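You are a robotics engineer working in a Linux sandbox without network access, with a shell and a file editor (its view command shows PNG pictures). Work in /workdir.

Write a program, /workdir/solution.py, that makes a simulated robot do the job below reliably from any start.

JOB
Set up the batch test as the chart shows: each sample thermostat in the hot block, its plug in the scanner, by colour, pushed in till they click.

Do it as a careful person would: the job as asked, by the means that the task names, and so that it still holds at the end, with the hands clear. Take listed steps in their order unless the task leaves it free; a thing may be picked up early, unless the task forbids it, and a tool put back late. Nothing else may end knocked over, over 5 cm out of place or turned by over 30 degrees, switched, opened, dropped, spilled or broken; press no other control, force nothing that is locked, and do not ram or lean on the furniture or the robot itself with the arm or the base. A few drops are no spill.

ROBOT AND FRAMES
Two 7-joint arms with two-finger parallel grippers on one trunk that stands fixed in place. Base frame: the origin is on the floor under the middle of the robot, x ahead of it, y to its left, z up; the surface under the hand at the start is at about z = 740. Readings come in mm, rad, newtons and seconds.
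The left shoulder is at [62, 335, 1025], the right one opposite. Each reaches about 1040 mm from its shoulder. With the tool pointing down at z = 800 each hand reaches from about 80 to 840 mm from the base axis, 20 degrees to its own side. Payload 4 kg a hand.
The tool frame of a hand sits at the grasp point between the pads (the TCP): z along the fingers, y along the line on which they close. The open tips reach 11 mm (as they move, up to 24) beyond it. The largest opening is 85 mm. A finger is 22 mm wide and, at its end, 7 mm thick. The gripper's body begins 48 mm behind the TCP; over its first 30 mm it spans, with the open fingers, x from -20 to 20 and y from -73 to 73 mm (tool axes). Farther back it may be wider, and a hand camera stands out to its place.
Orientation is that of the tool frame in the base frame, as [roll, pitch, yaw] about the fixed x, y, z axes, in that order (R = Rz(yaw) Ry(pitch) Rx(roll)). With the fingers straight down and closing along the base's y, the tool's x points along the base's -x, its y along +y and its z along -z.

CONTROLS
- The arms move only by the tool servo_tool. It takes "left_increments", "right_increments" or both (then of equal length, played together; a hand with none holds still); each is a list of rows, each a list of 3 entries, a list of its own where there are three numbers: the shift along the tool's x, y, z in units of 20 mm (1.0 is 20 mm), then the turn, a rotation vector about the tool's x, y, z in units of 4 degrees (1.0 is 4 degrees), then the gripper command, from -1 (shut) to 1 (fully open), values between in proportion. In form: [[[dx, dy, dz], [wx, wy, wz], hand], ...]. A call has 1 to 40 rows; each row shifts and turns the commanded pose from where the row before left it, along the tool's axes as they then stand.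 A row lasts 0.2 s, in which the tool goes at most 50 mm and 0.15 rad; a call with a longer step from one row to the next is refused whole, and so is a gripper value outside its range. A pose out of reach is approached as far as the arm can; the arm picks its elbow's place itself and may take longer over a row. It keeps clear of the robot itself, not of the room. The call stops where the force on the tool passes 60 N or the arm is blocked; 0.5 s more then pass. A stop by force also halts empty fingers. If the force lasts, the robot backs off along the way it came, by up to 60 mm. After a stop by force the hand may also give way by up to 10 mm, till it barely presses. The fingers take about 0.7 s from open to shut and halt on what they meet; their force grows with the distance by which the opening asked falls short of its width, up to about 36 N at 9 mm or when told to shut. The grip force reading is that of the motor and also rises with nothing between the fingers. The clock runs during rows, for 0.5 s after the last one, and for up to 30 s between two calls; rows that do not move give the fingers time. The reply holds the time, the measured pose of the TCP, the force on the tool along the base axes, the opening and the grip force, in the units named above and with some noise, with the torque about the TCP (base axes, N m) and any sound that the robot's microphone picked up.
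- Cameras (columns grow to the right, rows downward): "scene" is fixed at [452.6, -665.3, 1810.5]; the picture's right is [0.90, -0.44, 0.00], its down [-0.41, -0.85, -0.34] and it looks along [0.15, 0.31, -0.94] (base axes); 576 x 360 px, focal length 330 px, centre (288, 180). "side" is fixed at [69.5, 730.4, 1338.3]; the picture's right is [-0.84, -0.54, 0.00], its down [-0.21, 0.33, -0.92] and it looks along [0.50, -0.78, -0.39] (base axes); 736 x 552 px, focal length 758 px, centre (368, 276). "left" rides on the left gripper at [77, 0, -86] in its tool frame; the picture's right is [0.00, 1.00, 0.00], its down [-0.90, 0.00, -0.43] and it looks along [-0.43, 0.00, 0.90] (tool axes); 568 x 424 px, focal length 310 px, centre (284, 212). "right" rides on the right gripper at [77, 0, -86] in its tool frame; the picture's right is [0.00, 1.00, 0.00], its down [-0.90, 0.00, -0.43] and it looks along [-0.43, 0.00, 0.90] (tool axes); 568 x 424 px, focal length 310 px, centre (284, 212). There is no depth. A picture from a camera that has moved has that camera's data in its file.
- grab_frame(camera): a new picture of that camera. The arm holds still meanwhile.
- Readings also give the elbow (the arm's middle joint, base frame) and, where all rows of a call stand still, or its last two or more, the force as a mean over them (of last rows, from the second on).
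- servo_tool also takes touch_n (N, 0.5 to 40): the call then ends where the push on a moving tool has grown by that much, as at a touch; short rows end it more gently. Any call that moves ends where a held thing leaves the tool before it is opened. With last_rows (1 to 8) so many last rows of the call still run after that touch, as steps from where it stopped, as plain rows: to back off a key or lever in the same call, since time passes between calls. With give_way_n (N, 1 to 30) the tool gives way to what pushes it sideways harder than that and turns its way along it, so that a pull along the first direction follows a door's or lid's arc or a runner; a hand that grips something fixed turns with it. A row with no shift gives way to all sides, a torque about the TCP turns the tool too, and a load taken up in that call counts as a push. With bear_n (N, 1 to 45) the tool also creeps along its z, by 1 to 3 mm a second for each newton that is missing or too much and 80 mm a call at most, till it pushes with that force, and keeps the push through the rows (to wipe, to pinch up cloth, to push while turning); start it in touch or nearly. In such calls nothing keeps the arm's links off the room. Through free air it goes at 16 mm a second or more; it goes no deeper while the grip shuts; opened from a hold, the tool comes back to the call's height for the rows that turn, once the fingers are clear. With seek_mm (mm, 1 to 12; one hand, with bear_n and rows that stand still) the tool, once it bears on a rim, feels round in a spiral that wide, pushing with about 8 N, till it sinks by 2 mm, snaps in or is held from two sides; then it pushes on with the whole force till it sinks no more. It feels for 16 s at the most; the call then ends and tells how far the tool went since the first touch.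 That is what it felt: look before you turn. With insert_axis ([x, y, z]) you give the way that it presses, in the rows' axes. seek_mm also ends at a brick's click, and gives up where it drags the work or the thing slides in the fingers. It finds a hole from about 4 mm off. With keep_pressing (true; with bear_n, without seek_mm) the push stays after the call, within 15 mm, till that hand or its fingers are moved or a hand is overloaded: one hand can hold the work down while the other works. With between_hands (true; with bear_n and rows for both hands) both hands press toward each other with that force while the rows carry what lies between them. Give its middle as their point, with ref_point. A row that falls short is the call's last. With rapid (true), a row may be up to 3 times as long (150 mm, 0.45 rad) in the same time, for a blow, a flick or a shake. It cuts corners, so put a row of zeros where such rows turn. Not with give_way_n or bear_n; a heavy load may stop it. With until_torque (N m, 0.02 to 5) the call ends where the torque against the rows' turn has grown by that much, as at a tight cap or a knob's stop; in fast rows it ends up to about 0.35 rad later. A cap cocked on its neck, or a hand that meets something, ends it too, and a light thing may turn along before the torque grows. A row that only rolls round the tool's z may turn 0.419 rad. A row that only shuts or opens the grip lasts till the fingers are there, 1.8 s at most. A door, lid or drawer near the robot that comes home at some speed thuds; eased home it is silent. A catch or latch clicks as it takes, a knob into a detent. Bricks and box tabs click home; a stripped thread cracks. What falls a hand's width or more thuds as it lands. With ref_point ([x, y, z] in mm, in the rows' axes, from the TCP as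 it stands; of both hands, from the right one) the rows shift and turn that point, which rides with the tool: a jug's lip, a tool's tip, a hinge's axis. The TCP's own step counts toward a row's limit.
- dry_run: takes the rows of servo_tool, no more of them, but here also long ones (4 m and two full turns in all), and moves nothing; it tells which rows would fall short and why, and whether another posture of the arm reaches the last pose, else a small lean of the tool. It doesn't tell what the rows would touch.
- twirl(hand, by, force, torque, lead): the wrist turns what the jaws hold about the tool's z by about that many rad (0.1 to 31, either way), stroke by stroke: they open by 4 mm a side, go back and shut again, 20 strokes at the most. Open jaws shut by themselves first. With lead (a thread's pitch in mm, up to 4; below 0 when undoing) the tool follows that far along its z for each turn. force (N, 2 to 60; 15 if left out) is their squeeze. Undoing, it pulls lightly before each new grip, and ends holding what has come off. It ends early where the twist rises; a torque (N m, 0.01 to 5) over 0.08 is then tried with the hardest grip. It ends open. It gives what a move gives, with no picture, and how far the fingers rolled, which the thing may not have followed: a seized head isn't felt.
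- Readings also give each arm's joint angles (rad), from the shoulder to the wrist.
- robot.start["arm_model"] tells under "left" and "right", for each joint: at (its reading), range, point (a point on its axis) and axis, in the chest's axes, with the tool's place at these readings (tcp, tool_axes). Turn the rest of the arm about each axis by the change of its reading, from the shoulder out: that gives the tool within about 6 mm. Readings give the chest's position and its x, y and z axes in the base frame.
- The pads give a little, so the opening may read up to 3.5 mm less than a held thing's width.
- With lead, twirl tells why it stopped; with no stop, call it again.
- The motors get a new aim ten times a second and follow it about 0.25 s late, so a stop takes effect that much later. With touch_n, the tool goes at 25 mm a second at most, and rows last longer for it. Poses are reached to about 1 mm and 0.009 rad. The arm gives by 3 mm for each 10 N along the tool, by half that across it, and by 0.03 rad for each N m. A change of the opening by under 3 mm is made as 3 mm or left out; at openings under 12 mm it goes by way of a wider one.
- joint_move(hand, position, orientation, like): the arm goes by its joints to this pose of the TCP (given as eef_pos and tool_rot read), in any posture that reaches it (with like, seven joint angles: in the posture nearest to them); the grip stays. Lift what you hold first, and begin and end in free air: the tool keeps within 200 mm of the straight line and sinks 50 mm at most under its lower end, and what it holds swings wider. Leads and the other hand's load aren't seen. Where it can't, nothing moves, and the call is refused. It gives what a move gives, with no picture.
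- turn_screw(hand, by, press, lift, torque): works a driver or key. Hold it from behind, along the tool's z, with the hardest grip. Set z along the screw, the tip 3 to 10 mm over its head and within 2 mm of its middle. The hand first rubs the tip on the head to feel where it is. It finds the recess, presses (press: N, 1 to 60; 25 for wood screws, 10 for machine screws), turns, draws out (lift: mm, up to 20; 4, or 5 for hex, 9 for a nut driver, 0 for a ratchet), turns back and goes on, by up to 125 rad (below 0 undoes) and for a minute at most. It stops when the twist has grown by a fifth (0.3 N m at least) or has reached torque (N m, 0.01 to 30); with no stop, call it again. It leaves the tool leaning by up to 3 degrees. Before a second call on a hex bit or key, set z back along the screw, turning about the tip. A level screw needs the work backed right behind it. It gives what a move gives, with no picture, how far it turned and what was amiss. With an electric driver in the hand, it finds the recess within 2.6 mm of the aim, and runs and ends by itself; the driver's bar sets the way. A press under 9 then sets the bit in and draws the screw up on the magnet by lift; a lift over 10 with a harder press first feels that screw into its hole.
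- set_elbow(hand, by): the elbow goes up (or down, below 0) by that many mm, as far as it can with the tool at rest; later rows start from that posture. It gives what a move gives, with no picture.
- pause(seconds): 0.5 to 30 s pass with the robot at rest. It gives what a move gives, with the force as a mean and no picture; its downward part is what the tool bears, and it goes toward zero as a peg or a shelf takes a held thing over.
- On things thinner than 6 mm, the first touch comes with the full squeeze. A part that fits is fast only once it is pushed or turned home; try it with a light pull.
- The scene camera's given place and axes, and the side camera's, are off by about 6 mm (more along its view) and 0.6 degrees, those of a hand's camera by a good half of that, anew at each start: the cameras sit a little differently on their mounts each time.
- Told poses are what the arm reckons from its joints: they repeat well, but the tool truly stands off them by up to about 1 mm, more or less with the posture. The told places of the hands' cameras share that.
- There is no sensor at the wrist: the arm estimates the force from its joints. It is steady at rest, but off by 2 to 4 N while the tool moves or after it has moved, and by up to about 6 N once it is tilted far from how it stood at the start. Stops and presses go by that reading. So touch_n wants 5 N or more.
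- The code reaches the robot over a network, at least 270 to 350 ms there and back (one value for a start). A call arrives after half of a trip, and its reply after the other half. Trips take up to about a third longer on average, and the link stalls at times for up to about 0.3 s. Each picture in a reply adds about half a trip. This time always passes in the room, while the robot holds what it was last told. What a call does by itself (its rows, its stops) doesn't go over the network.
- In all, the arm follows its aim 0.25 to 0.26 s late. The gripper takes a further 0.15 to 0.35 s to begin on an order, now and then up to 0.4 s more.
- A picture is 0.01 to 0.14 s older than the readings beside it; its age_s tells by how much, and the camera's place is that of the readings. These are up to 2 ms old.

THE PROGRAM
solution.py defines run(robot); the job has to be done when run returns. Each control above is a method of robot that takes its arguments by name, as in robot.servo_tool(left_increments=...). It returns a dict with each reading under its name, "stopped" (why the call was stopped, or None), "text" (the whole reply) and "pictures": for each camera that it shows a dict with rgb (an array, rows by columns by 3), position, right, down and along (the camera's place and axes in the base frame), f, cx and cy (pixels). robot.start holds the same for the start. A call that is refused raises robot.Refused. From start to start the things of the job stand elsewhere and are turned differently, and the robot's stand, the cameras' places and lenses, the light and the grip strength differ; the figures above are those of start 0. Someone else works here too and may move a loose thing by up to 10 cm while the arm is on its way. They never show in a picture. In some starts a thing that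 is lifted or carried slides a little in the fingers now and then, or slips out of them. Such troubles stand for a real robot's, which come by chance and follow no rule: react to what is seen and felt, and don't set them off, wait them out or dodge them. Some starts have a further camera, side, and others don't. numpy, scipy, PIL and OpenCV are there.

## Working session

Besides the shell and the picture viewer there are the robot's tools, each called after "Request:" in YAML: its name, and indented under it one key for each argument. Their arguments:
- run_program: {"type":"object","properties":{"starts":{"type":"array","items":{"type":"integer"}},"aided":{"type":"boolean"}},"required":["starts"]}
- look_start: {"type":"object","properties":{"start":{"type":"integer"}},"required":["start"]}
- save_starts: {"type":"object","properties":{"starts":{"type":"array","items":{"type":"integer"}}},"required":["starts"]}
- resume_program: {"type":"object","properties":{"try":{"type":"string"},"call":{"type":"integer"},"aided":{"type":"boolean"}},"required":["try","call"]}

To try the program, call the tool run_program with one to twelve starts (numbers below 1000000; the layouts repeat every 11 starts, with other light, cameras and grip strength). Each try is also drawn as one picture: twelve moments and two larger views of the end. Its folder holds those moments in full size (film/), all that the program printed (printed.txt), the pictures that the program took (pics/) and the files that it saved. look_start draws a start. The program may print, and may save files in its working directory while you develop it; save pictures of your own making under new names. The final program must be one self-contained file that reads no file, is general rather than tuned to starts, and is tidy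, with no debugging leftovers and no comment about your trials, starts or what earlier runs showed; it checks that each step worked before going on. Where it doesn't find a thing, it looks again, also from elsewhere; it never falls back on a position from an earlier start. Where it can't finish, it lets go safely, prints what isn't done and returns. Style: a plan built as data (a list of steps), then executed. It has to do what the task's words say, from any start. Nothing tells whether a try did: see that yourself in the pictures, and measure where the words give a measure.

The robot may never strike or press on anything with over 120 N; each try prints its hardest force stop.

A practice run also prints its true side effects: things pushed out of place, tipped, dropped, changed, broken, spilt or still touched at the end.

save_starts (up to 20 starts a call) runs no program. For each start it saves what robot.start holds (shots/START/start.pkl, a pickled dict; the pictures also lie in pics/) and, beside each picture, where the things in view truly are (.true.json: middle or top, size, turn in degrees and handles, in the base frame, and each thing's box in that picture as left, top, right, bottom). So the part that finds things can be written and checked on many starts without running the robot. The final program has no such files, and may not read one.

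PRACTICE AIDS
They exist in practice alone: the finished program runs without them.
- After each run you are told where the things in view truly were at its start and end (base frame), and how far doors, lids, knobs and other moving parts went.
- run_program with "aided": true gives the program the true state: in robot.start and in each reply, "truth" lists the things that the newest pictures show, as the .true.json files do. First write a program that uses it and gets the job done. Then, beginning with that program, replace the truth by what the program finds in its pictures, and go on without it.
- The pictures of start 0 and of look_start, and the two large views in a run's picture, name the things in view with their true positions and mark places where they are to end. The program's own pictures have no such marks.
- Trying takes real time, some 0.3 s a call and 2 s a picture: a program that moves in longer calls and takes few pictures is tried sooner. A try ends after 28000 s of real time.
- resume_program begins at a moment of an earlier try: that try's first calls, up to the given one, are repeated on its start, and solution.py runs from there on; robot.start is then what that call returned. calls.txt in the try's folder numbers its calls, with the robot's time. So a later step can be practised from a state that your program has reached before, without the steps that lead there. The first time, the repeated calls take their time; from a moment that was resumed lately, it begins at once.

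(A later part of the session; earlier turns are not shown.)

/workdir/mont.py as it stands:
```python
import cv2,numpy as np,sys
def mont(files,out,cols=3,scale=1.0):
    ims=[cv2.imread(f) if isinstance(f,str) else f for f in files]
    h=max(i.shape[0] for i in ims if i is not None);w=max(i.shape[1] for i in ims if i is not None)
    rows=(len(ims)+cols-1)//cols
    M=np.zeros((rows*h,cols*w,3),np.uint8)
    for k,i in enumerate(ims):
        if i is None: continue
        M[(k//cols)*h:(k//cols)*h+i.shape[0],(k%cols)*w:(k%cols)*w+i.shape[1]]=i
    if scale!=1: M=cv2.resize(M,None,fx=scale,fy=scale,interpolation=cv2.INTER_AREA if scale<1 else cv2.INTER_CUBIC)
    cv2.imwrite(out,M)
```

View /workdir/v/scene.png

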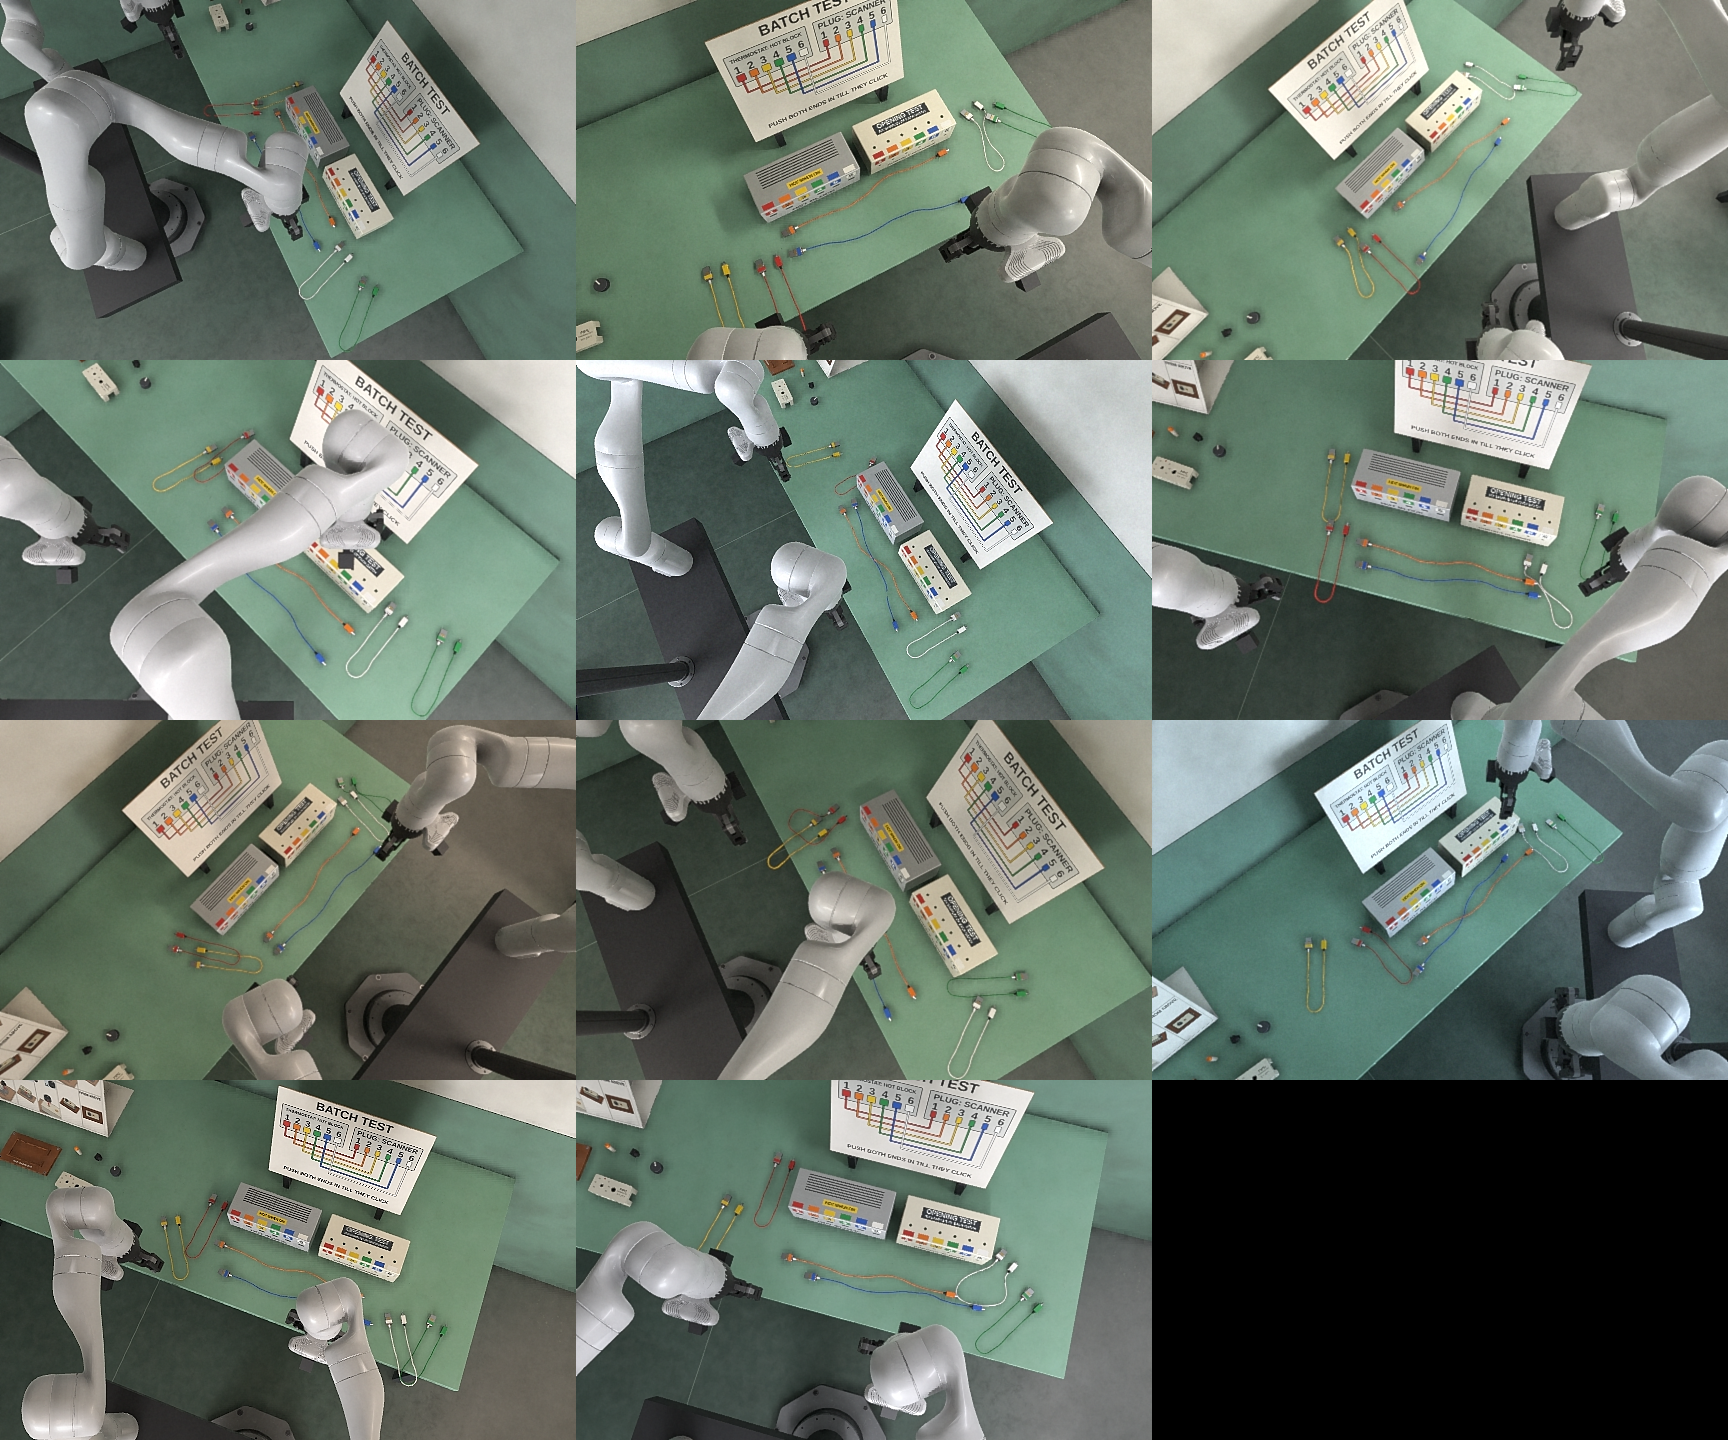

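View /workdir/v/side.png

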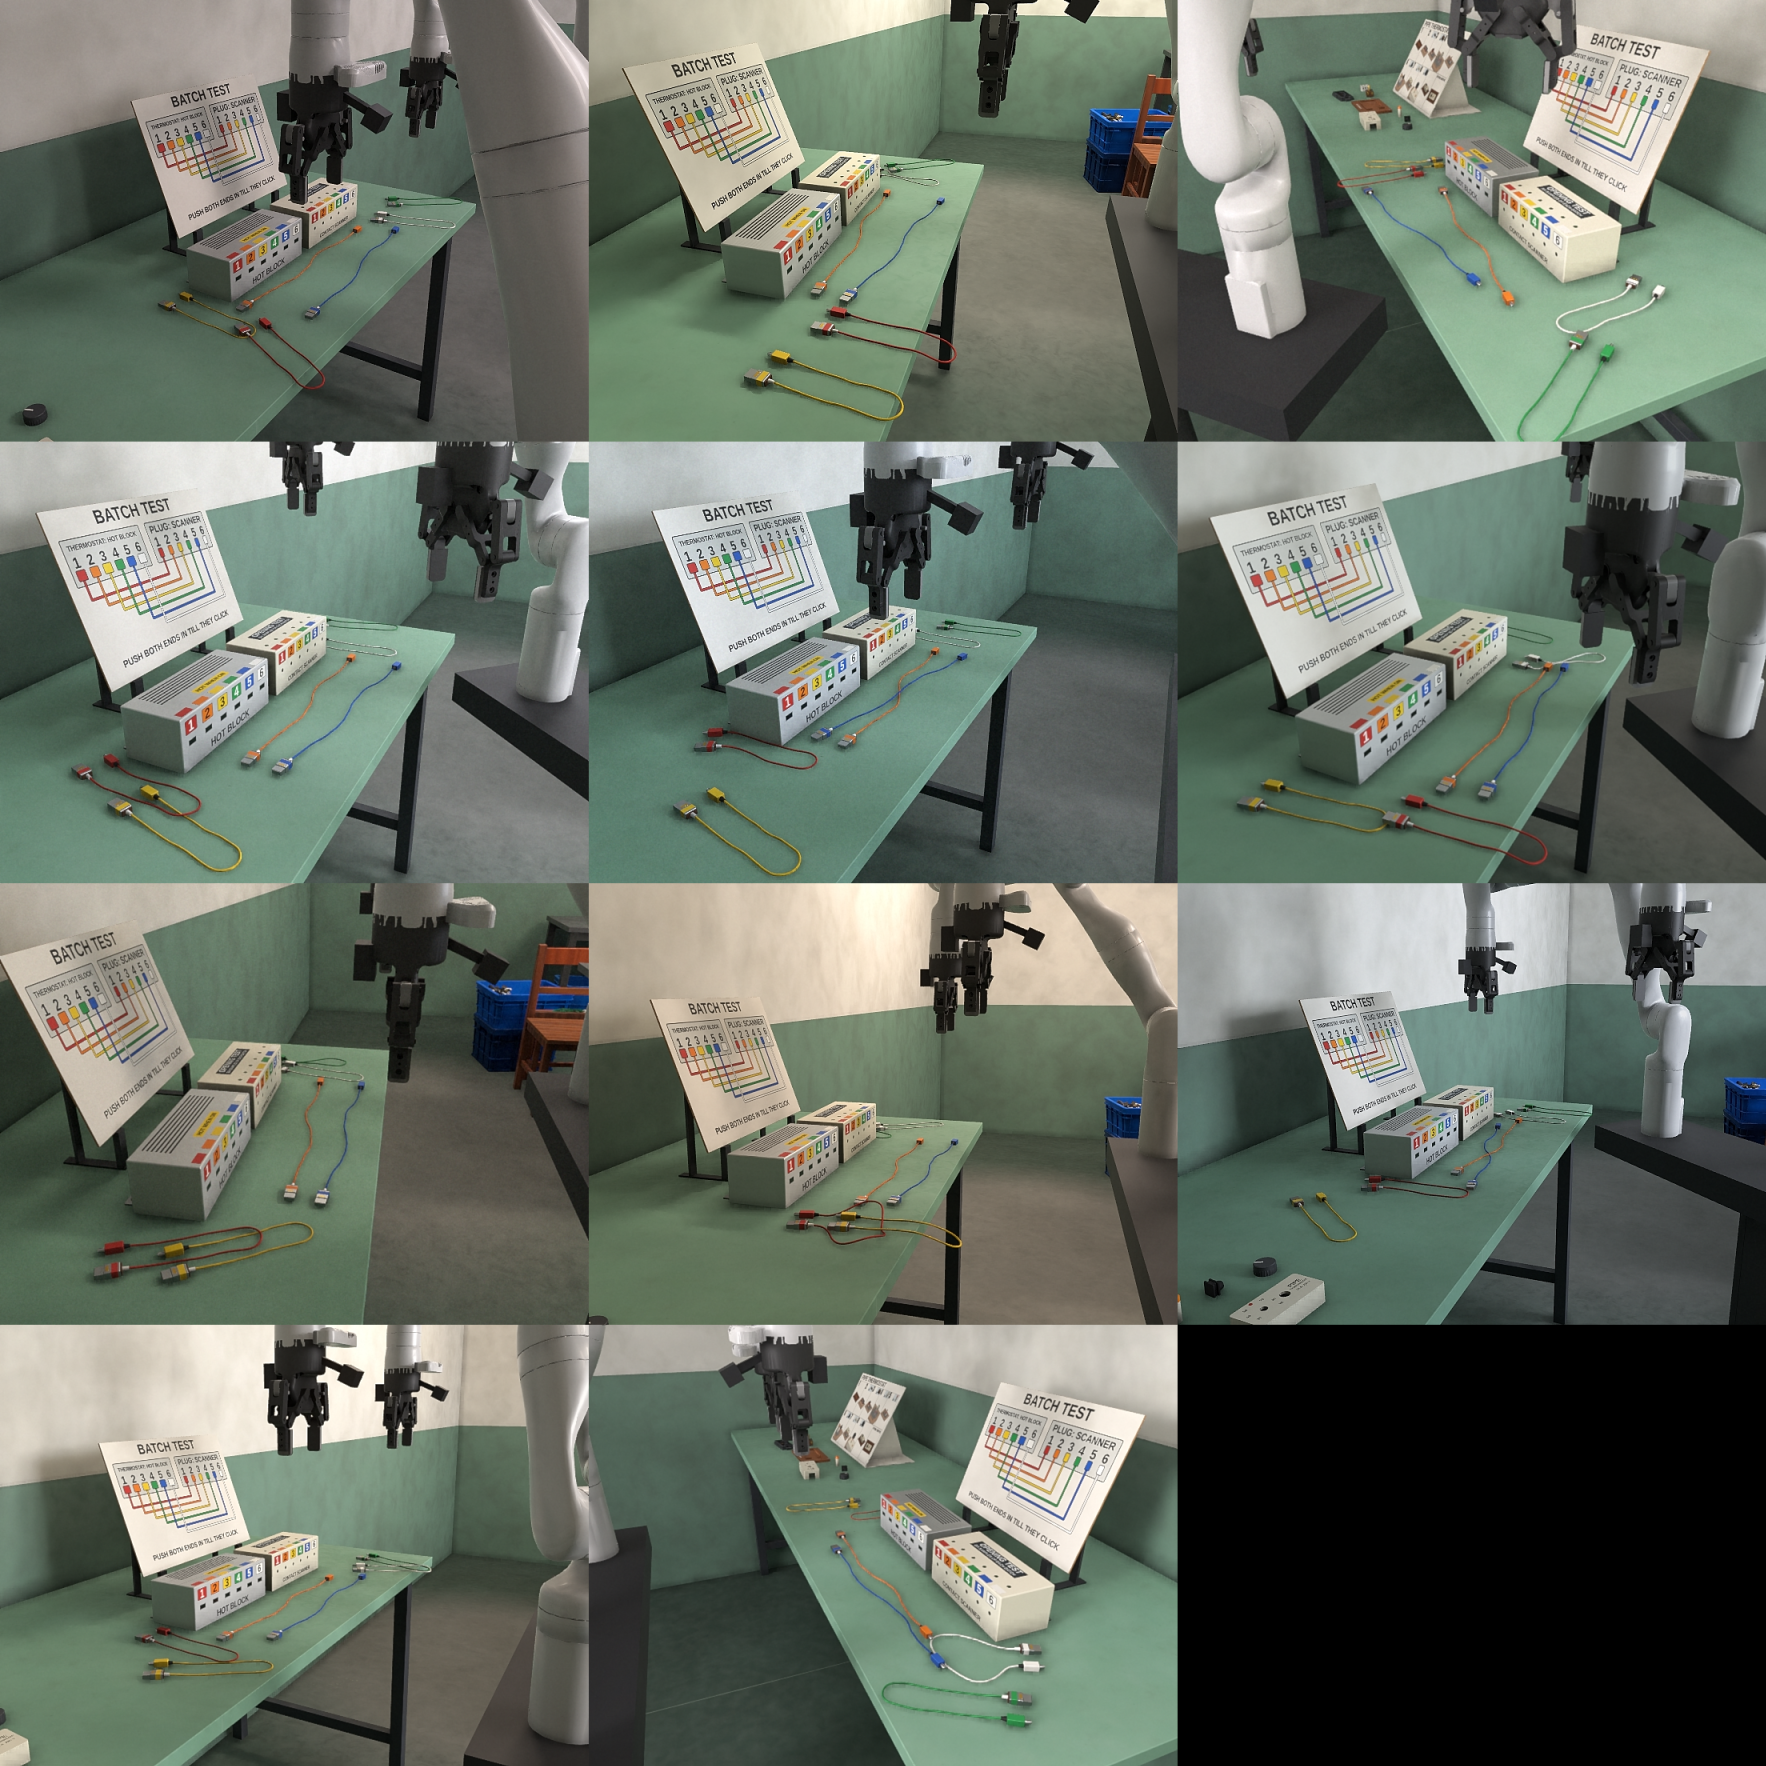

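```bash
cd /workdir; cat > base.py <<'E'
import numpy as np, cv2, pickle
from scipy.spatial.transform import Rotation as Rot
def rpy(r): return Rot.from_euler('xyz', r).as_matrix()
def down(yaw, tilt=0.0):
    """fingers down, camera looking toward yaw; tilt>0 swings the fingers forward"""
    R0=np.diag([-1.,1.,-1.])
    return Rot.from_euler('z',yaw).as_matrix()@Rot.from_euler('y',-tilt).as_matrix()@R0
class R:
    def __init__(s,robot):
        s.r=robot; s.last=dict(robot.start); s.g={'left':1.,'right':1.}; s.n=0
    def upd(s,d):
        s.last.update(d); return d
    def pose(s,h): return np.array(s.last[h+'_eef_pos'],float), rpy(s.last[h+'_tool_rot'])
    def rows(s,h,p,Rm,step=45,ang=0.14,g=None):
        p0,R0=s.pose(h); p=np.array(p,float)
        rv=Rot.from_matrix(R0.T@Rm).as_rotvec()
        n=int(max(1,np.ceil(np.linalg.norm(p-p0)/step),np.ceil(np.linalg.norm(rv)/ang)))
        if g is not None: s.g[h]=g
        out=[];Rc=R0
        for i in range(n):
            out.append([(Rc.T@(p-p0)/n/20).tolist(),(np.degrees(rv/n)/4).tolist(),s.g[h]])
            Rc=Rc@Rot.from_rotvec(rv/n).as_matrix()
        return out
    def move(s,h,p,Rm,step=45,g=None,**k):
        d=s.upd(s.r.servo_tool(**{h+'_increments':s.rows(h,p,Rm,step,g=g)},**k))
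        print('move',h,np.round(p,1),'->',d[h+'_eef_pos'],d['stopped'],d[h+'_wrist_force'],list(d.get('pictures',{})),d['time'])
        return d
    def shot(s,c,name=None):
        d=s.upd(s.r.grab_frame(camera=c)); s.n+=1
        p=d['pictures'][c]
        pickle.dump(dict(p,state={k:v for k,v in s.last.items() if k not in('pictures','arm_model')}),open(f'{name or "s%03d"%s.n}.pkl','wb'))
        return p
E
cat base.py > solution.py; cat >> solution.py <<'E'
def run(robot):
    r=R(robot)
    print(robot.start.get('truth'))
    d=r.move('left',[600,50,950],down(0)); print(d['text'])
    r.shot('left')
    r.move('left',[646,3,810],down(np.radians(-23))); r.shot('left')
    r.move('left',[627,-37,790],down(np.radians(-23))); r.shot('left')
    r.move('left',[627,-37,900],down(0))
    r.move('left',[680,-180,900],down(0)); r.shot('left')
    r.move('left',[690,-180,830],down(0,np.radians(35))); r.shot('left')
    r.move('left',[700,-130,800],down(0,np.radians(25))); r.shot('left')
    r.move('left',[680,-100,900],down(0))
    r.move('left',[600,200,950],down(0))
    r.move('right',[680,-430,900],down(0)); r.shot('right')
    r.move('right',[690,-430,830],down(0,np.radians(35))); r.shot('right')
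    r.move('right',[650,-620,850],down(0)); r.shot('right')
    r.move('right',[660,-620,790],down(0)); r.shot('right')
    r.move('right',[680,-730,790],down(np.radians(40))); r.shot('right')
    r.move('right',[680,-600,1000],down(0)); r.shot('right')
    d=robot.grab_frame(camera='scene'); print(d['text'])
E
```

```text
(no output)
```

Request:
run_program:
  starts: [0]
  aided: true

```text
start 0: the program ran to its end; ended at 38 s after 28 calls; force stops 0; side effects: none; picture: runs/002_start0/film.png
truly, at the start (base frame, mm): red test lead middle [530.0, 28.0, 741.0]; red sample thermostat middle [646.0, 3.0, 745.0], turned -113.0 degrees; red test plug middle [627.0, -37.0, 745.0], turned -113.0 degrees; orange test lead middle [685.0, -290.0, 742.0]; orange sample thermostat middle [691.0, -64.0, 745.0], turned -2.0 degrees; orange test plug middle [679.0, -515.0, 745.0], turned 178.0 degrees; yellow test lead middle [705.0, -2.0, 742.0]; yellow sample thermostat middle [819.0, 13.0, 745.0], turned -93.0 degrees; yellow test plug middle [815.0, -31.0, 745.0], turned -93.0 degrees; green test lead middle [596.0, -808.0, 742.0]; green sample thermostat middle [674.0, -718.0, 745.0], turned -51.0 degrees; green test plug middle [699.0, -754.0, 745.0], turned -52.0 degrees; blue test lead middle [584.0, -337.0, 742.0]; blue sample thermostat middle [569.0, -112.0, 745.0], turned 4.0 degrees; blue test plug middle [599.0, -562.0, 745.0], turned -176.0 degrees; white test lead middle [564.0, -648.0, 742.0]
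truly, at the end (base frame, mm): red test lead middle [530.0, 28.0, 741.0]; red sample thermostat middle [646.0, 3.0, 745.0], turned -113.0 degrees; red test plug middle [627.0, -37.0, 745.0], turned -113.0 degrees; orange test lead middle [685.0, -290.0, 742.0]; orange sample thermostat middle [691.0, -64.0, 745.0], turned -2.0 degrees; orange test plug middle [679.0, -515.0, 745.0], turned 178.0 degrees; yellow test lead middle [705.0, -2.0, 742.0]; yellow sample thermostat middle [819.0, 13.0, 745.0], turned -93.0 degrees; yellow test plug middle [815.0, -31.0, 745.0], turned -93.0 degrees; green test lead middle [596.0, -808.0, 742.0]; green sample thermostat middle [674.0, -718.0, 745.0], turned -51.0 degrees; green test plug middle [699.0, -754.0, 745.0], turned -52.0 degrees; blue test lead middle [584.0, -337.0, 742.0]; blue sample thermostat middle [569.0, -112.0, 745.0], turned 4.0 degrees; blue test plug middle [599.0, -562.0, 745.0], turned -176.0 degrees; white test lead middle [564.0, -648.0, 742.0]
': 745.0}, {'name': 'blue sample thermostat', 'centre': [569.0, -112.0, 745.0], 'size': [18.0, 10.0, 34.0], 'yaw': 4.0, 'tilt': 90, 'foot_top_z': [740.0, 750.0]}, {'name': 'blue test plug', 'centre': [599.0, -562.0, 745.0], 'size': [13.0, 11.0, 34.0], 'yaw': -176.0, 'tilt': 90, 'foot_top_z': [740.0, 751.0]}, {'name': 'white test lead', 'centre': [564.0, -648.0, 742.0], 'corners': [[498.0, -686.0, 741.0], [654.0, -641.0, 745.0], [642.0, -599.0, 745.0], [489.0, -655.0, 741.0]], 'top_z': 745.0}]
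move left [600  50 950] -> [600.6, 50.4, 950.4] None [-0.5, 1.1, -0.1] [] 1.7
time: 1.7
left_eef_pos: [600.6, 50.4, 950.4]
left_tool_rot: [-3.141, -0.004, 3.142]
left_wrist_force: [-0.5, 1.1, -0.1]
left_wrist_torque: [-0.12, 0.05, 0.0]
left_opening: 85.2
left_grasp_force: 0.0
left_joint angles: [0.375, 0.812, -0.239, 0.956, 0.175, 1.393, 2.569]
left_elbow: [345.0, 224.1, 1315.0]
right_eef_pos: [521.9, -482.0, 1028.9]
right_tool_rot: [3.141, 0.002, -3.142]
right_wrist_force: [1.6, 0.0, 0.1]
right_wrist_torque: [0.15, 0.21, -0.12]
right_opening: 85.2
right_grasp_force: 0.1
right_joint angles: [0.229, 0.545, 0.937, 1.372, -0.435, 1.438, -2.449]
right_elbow: [277.9, -288.1, 1381.9]
left joints allow a turn about the tool's z of: [0.524, -6.109]
chest position: [0.1, 0.1, 1024.7]
chest axes: [[1.0, 0.0, 0.0], [0.0, 1.0, 0.0], [0.0, 0.0, 1.0]]
move left [646   3 810] -> [646.1, 3.6, 810.2] None [0.2, 1.5, 1.7] [] 4.5
move left [627 -37 790] -> [627.4, -36.8, 789.1] None [0.6, 1.1, 1.1] [] 6.8
move left [627 -37 900] -> [626.0, -36.2, 900.6] None [-0.2, 2.3, 1.2] [] 8.7
move left [ 680 -180  900] -> [642.4, -81.2, 899.2] None [2.1, 1.7, 1.1] [] 10.7
move left [ 690 -180  830] -> [689.8, -180.6, 830.4] None [0.4, 1.3, 1.1] [] 13.4
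move left [ 700 -130  800] -> [699.8, -131.3, 799.8] None [-1.1, -0.3, 0.3] [] 15.1
move left [ 680 -100  900] -> [687.8, -111.5, 858.3] None [-0.4, 1.1, 2.8] [] 17.4
move left [600 200 950] -> [601.7, 199.2, 949.5] None [-0.3, 2.7, 1.2] [] 21.2
move right [ 680 -430  900] -> [680.4, -430.4, 898.8] None [1.1, -0.2, 0.4] [] 23.0
move right [ 690 -430  830] -> [689.4, -429.7, 830.3] None [0.9, 0.2, 2.3] [] 25.7
move right [ 650 -620  850] -> [651.1, -619.7, 851.3] None [-0.8, -0.8, 0.4] [] 29.0
move right [ 660 -620  790] -> [659.8, -620.6, 789.4] None [1.2, -0.6, -0.4] [] 31.4
move right [ 680 -730  790] -> [677.4, -724.8, 789.8] None [0.8, -0.8, 0.1] [] 34.0
move right [ 680 -600 1000] -> [679.7, -599.9, 1001.0] None [1.3, -0.6, -0.6] [] 36.7
taken
```

```bash
cd /workdir; ls -R runs/002_start0 | head -80; cat runs/002_start0/calls.txt | head -40; python3 -c "
from mont import *
import glob
f=sorted(glob.glob('runs/002_start0/pics/*left.png'))+sorted(glob.glob('runs/002_start0/pics/*right.png'))
print(f)
mont([x for x in f if '000_' not in x],'v/a.png',3)
"
```

```text
runs/002_start0:
calls.txt
film
film.png
pics
printed.txt
s001.pkl
s002.pkl
s003.pkl
s004.pkl
s005.pkl
s006.pkl
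s007.pkl
s008.pkl
s009.pkl
s010.pkl
s011.pkl
s012.pkl
solution.py

runs/002_start0/film:
00_0s.png
01_7s.png
02_7s.png
03_13s.png
04_21s.png
05_21s.png
06_29s.png
07_29s.png
08_34s.png
09_37s.png
10_37s.png
11_38s.png

runs/002_start0/pics:
000_left.json
000_left.png
000_right.json
000_right.png
000_scene.json
000_scene.png
000_side.json
000_side.png
002_left.json
002_left.png
004_left.json
004_left.png
007_left.json
007_left.png
010_left.json
010_left.png
013_left.json
013_left.png
015_left.json
015_left.png
020_right.json
020_right.png
022_right.json
022_right.png
025_right.json
025_right.png
027_right.json
027_right.png
029_right.json
029_right.png
032_right.json
032_right.png
033_scene.json
033_scene.png
1 1.7 s servo_tool
2 2.0 s grab_frame
3 4.5 s servo_tool
4 4.8 s grab_frame
5 6.8 s servo_tool
6 7.1 s grab_frame
7 8.7 s servo_tool
8 10.7 s servo_tool
9 11.0 s grab_frame
10 13.4 s servo_tool
11 13.7 s grab_frame
12 15.1 s servo_tool
13 15.3 s grab_frame
14 17.4 s servo_tool
15 21.2 s servo_tool
16 23.0 s servo_tool
17 23.3 s grab_frame
18 25.7 s servo_tool
19 26.0 s grab_frame
20 29.0 s servo_tool
21 29.3 s grab_frame
22 31.4 s servo_tool
23 31.7 s grab_frame
24 34.0 s servo_tool
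25 34.3 s grab_frame
26 36.7 s servo_tool
27 37.0 s grab_frame
28 37.4 s grab_frame
['runs/002_start0/pics/000_left.png', 'runs/002_start0/pics/002_left.png', 'runs/002_start0/pics/004_left.png', 'runs/002_start0/pics/007_left.png', 'runs/002_start0/pics/010_left.png', 'runs/002_start0/pics/013_left.png', 'runs/002_start0/pics/015_left.png', 'runs/002_start0/pics/000_right.png', 'runs/002_start0/pics/020_right.png', 'runs/002_start0/pics/022_right.png', 'runs/002_start0/pics/025_right.png', 'runs/002_start0/pics/027_right.png', 'runs/002_start0/pics/029_right.png', 'runs/002_start0/pics/032_right.png']
```

View /workdir/v/a.png

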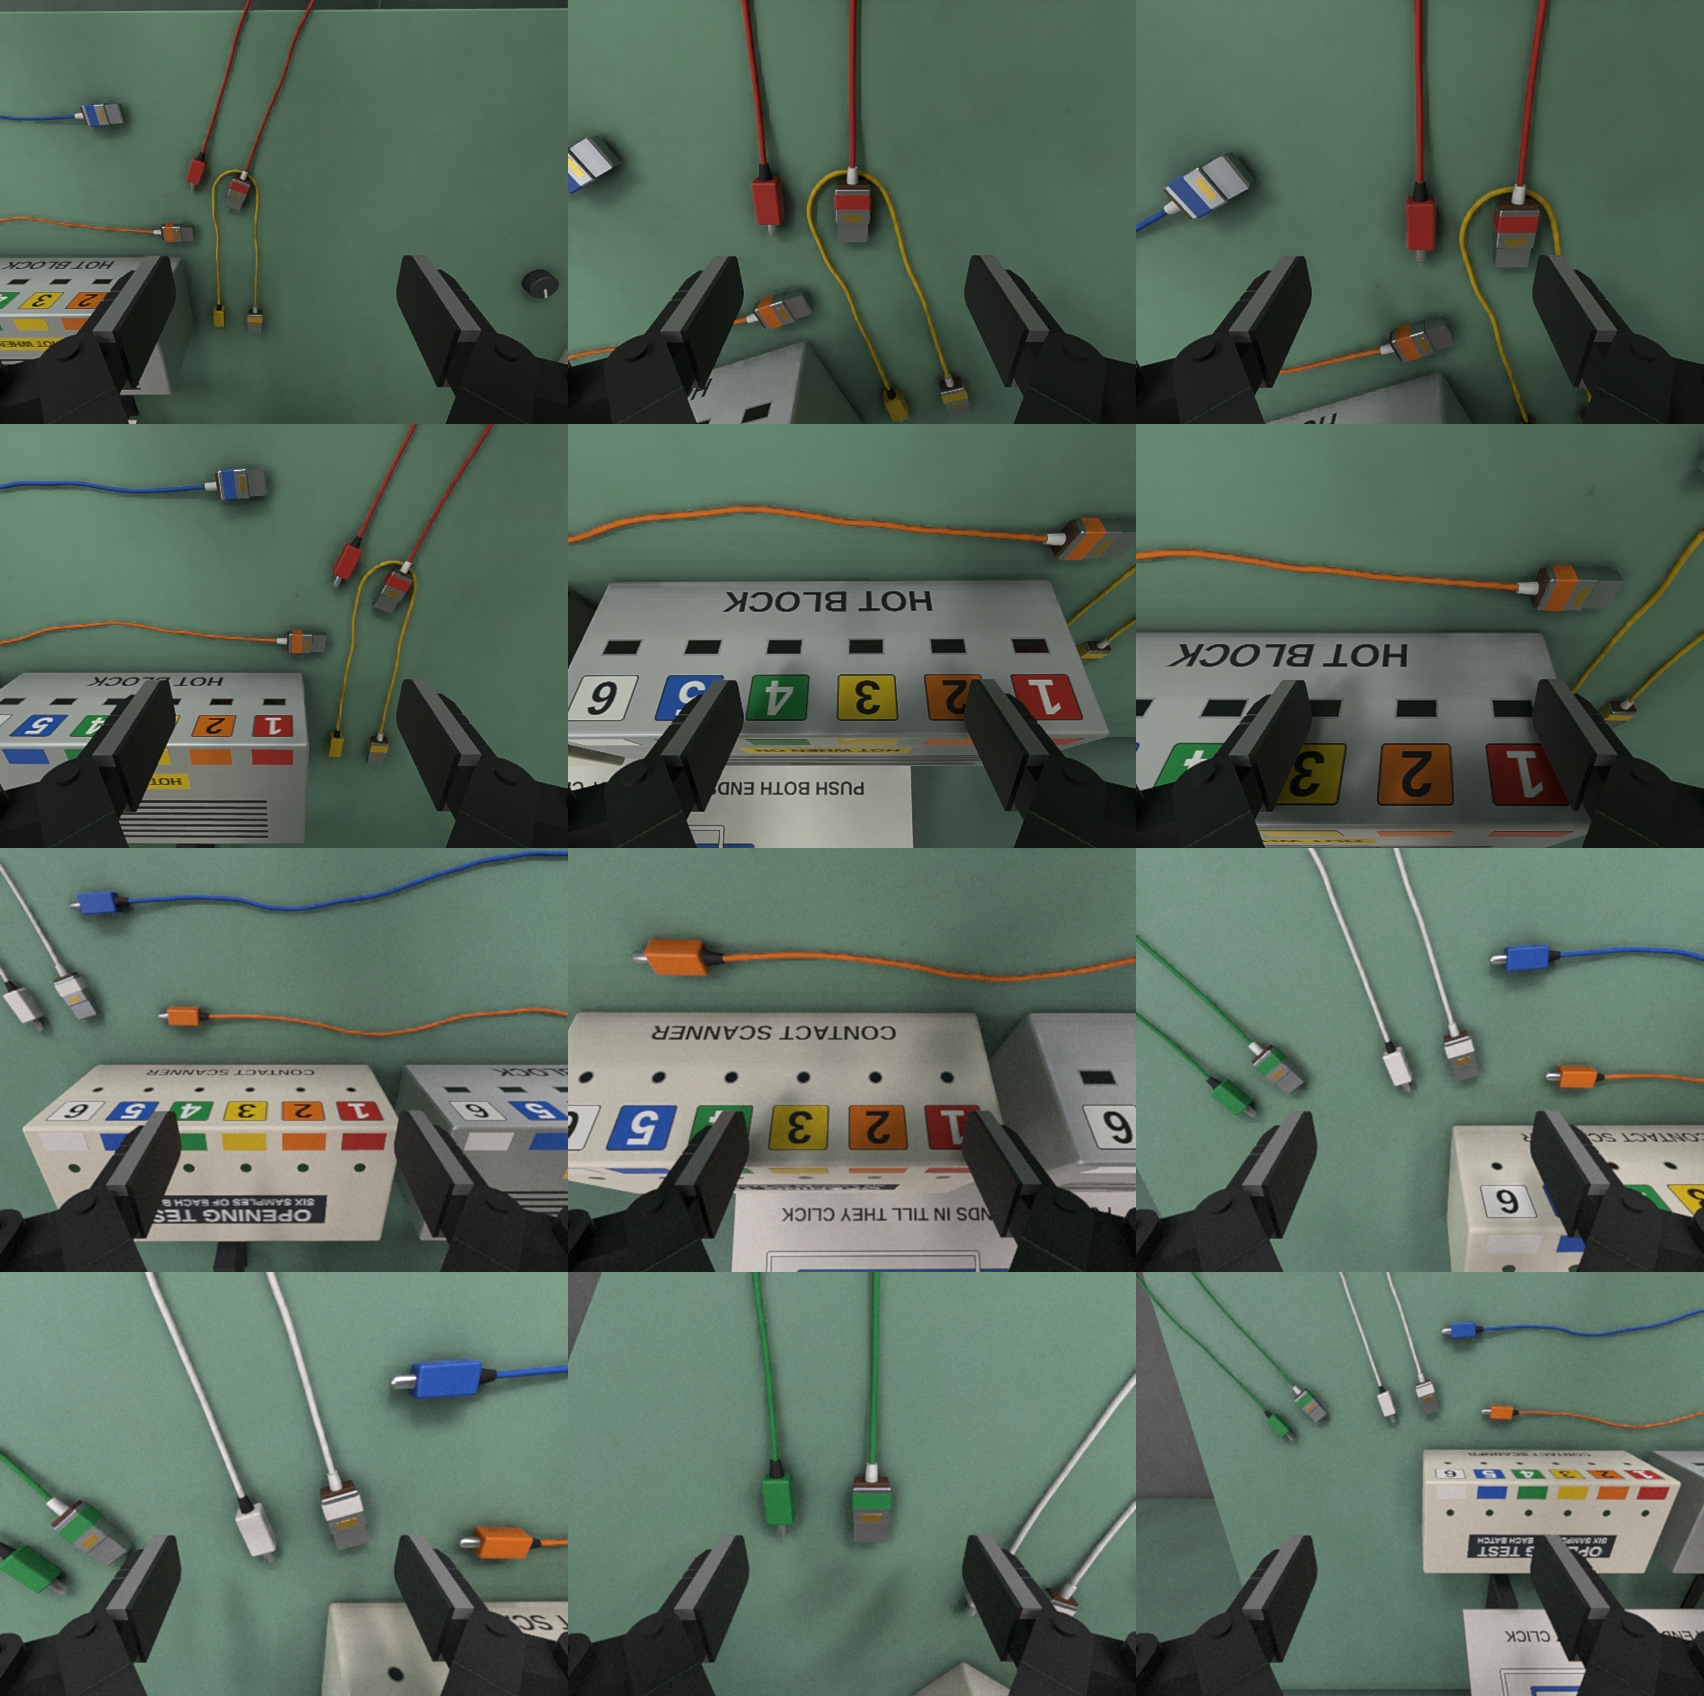

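```bash
cd /workdir; cat > geo.py <<'E'
import numpy as np, cv2, pickle
def load(f): return pickle.load(open(f,'rb'))
def proj(p,X):
    X=np.asarray(X,float)-p['position']
    z=X@p['along']
    return np.stack([p['cx']+p['f']*(X@p['right'])/z,p['cy']+p['f']*(X@p['down'])/z],-1)
def ray(p,uv):
    uv=np.asarray(uv,float)
    return p['along']+((uv[...,:1]-p['cx'])*p['right']+(uv[...,1:]-p['cy'])*p['down'])/p['f']
def ortho(p,o,a,b,ra,rb,s=8):
    A,B=np.meshgrid(np.arange(ra[0],ra[1],1/s),np.arange(rb[0],rb[1],1/s))
    X=np.asarray(o,float)+A[...,None]*np.asarray(a,float)+B[...,None]*np.asarray(b,float)
    uv=(proj(p,X)-0.5).astype(np.float32)
    return cv2.remap(p['rgb'][...,::-1].copy(),uv[...,0],uv[...,1],cv2.INTER_CUBIC)
def grid(im,ra,rb,s,st=10):
    im=im.copy()
    for a in np.arange(np.ceil(ra[0]/st)*st,ra[1],st):
        x=int((a-ra[0])*s); cv2.line(im,(x,0),(x,12),(0,255,255),1); cv2.putText(im,'%g'%a,(x+2,22),0,0.35,(0,255,255))
        for b in np.arange(np.ceil(rb[0]/st)*st,rb[1],st): cv2.circle(im,(x,int((b-rb[0])*s)),1,(255,0,255),-1)
    for b in np.arange(np.ceil(rb[0]/st)*st,rb[1],st):
        y=int((b-rb[0])*s); cv2.line(im,(0,y),(12,y),(0,255,255),1); cv2.putText(im,'%g'%b,(14,y+4),0,0.35,(0,255,255))
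    return im
E
python3 -c "
from geo import *
from mont import mont
D='runs/002_start0/'
out=[]
for f,c,yaw,z in [('s003',[646,3],-23,750),('s003',[627,-37],-23,751),('s011',[674,-718],39,750),('s011',[699,-754],38,751),('s006',[691,-64],88,750),('s008',[679,-515],268,751),('s010',[599,-562],-86,751),('s003',[569,-112],94,750)]:
    p=load(D+f+'.pkl'); y=np.radians(yaw)
    a=[np.cos(y),np.sin(y),0];b=[np.sin(y),-np.cos(y),0]
    out.append(grid(ortho(p,c+[z],a,b,(-35,25),(-18,18),12),(-35,25),(-18,18),12,5))
mont(out,'v/a.png',2)
"
```

```text
(no output)
```

View /workdir/v/a.png

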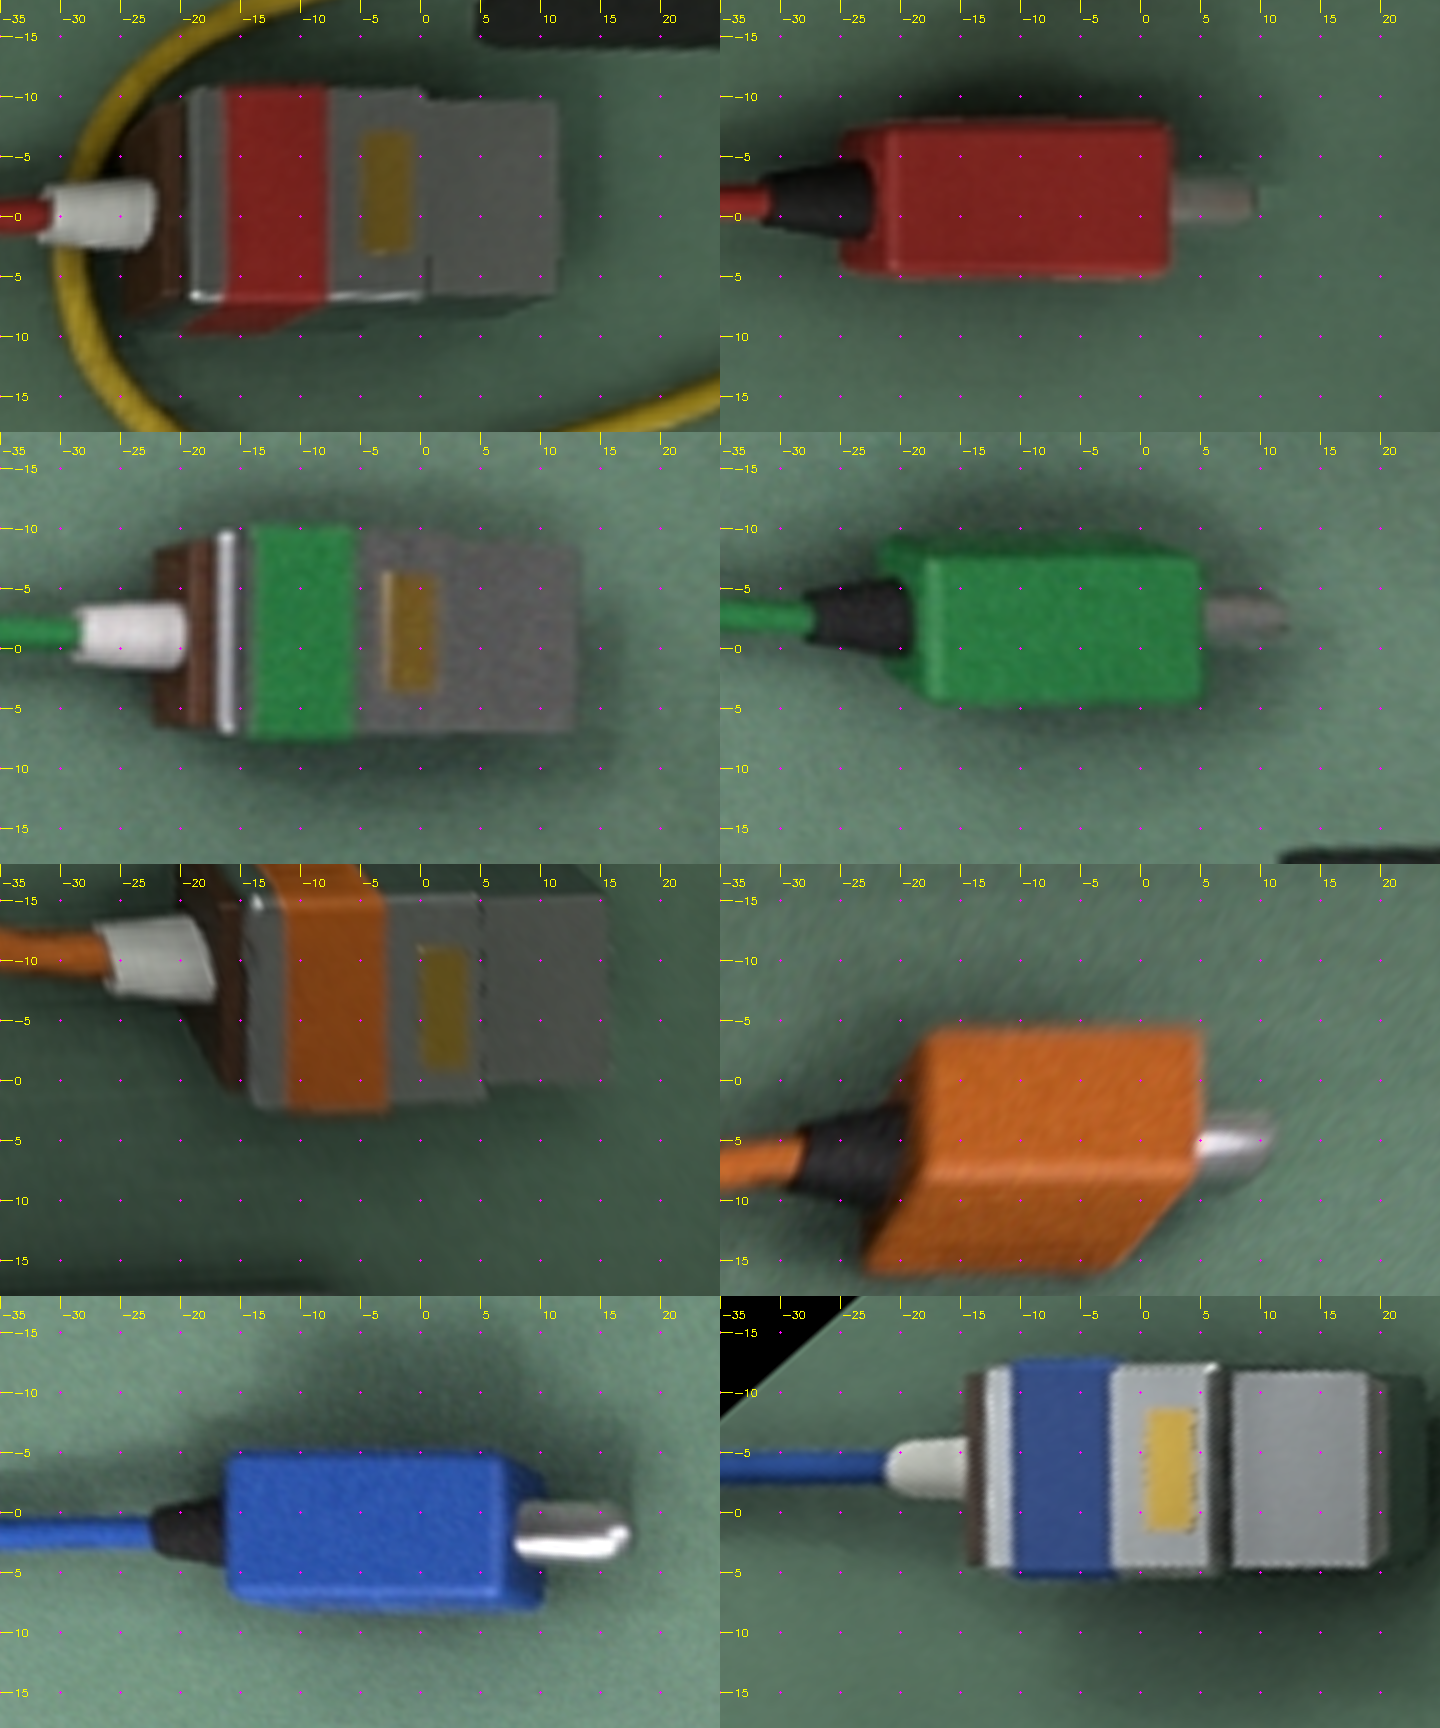

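```bash
cd /workdir; cat > t1.py <<'E'
from geo import *
from mont import mont
D='runs/002_start0/'
def tri(obs):
    A=np.zeros((3,3));b=np.zeros(3)
    for f,uv in obs:
        p=load(D+f+'.pkl'); d=ray(p,uv); d/=np.linalg.norm(d); M=np.eye(3)-np.outer(d,d); A+=M;b+=M@p['position']
    return np.linalg.solve(A,b)
print('slot1',tri([('s004',(270,701-424)),('s005',(1029-568,646-424)),('s006',(1514-1136,709-424))]))
print('slot2',tri([('s004',(217,701-424)),('s005',(947-568,646-424)),('s006',(1415-1136,709-424))]))
print('slot5',tri([('s004',(59,701-424)),('s005',(703-568,646-424))]))
print('j1',tri([('s007',(351,1090-848)),('s008',(947-568,1077-848)),('s012',(1633-1136,1463-1272))]))
print('j5',tri([('s007',(149,1090-848)),('s008',(658-568,1077-848)),('s012',(1495-1136,1463-1272))]))
out=[]
for f,c in [('s005',[728,-180,740]),('s008',[730,-430,740]),('s007',[730,-430,740])]:
    p=load(D+f+'.pkl')
    out.append(grid(ortho(p,c,[0,-1,0],[0,0,-1],(-130,130),(-90,10),6),(-130,130),(-90,10),6,10))
mont(out,'v/a.png',1)
E
python3 t1.py
```

```text
slot1 [717.21533865 -90.90871631 785.5821608 ]
slot2 [ 717.52476582 -132.87578856  785.55290791]
slot5 [ 720.22220714 -259.8862699   783.74295992]
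j1 [ 720.96834183 -379.91185957  786.57065991]
j5 [ 718.1473251  -525.77469636  790.45692079]
```

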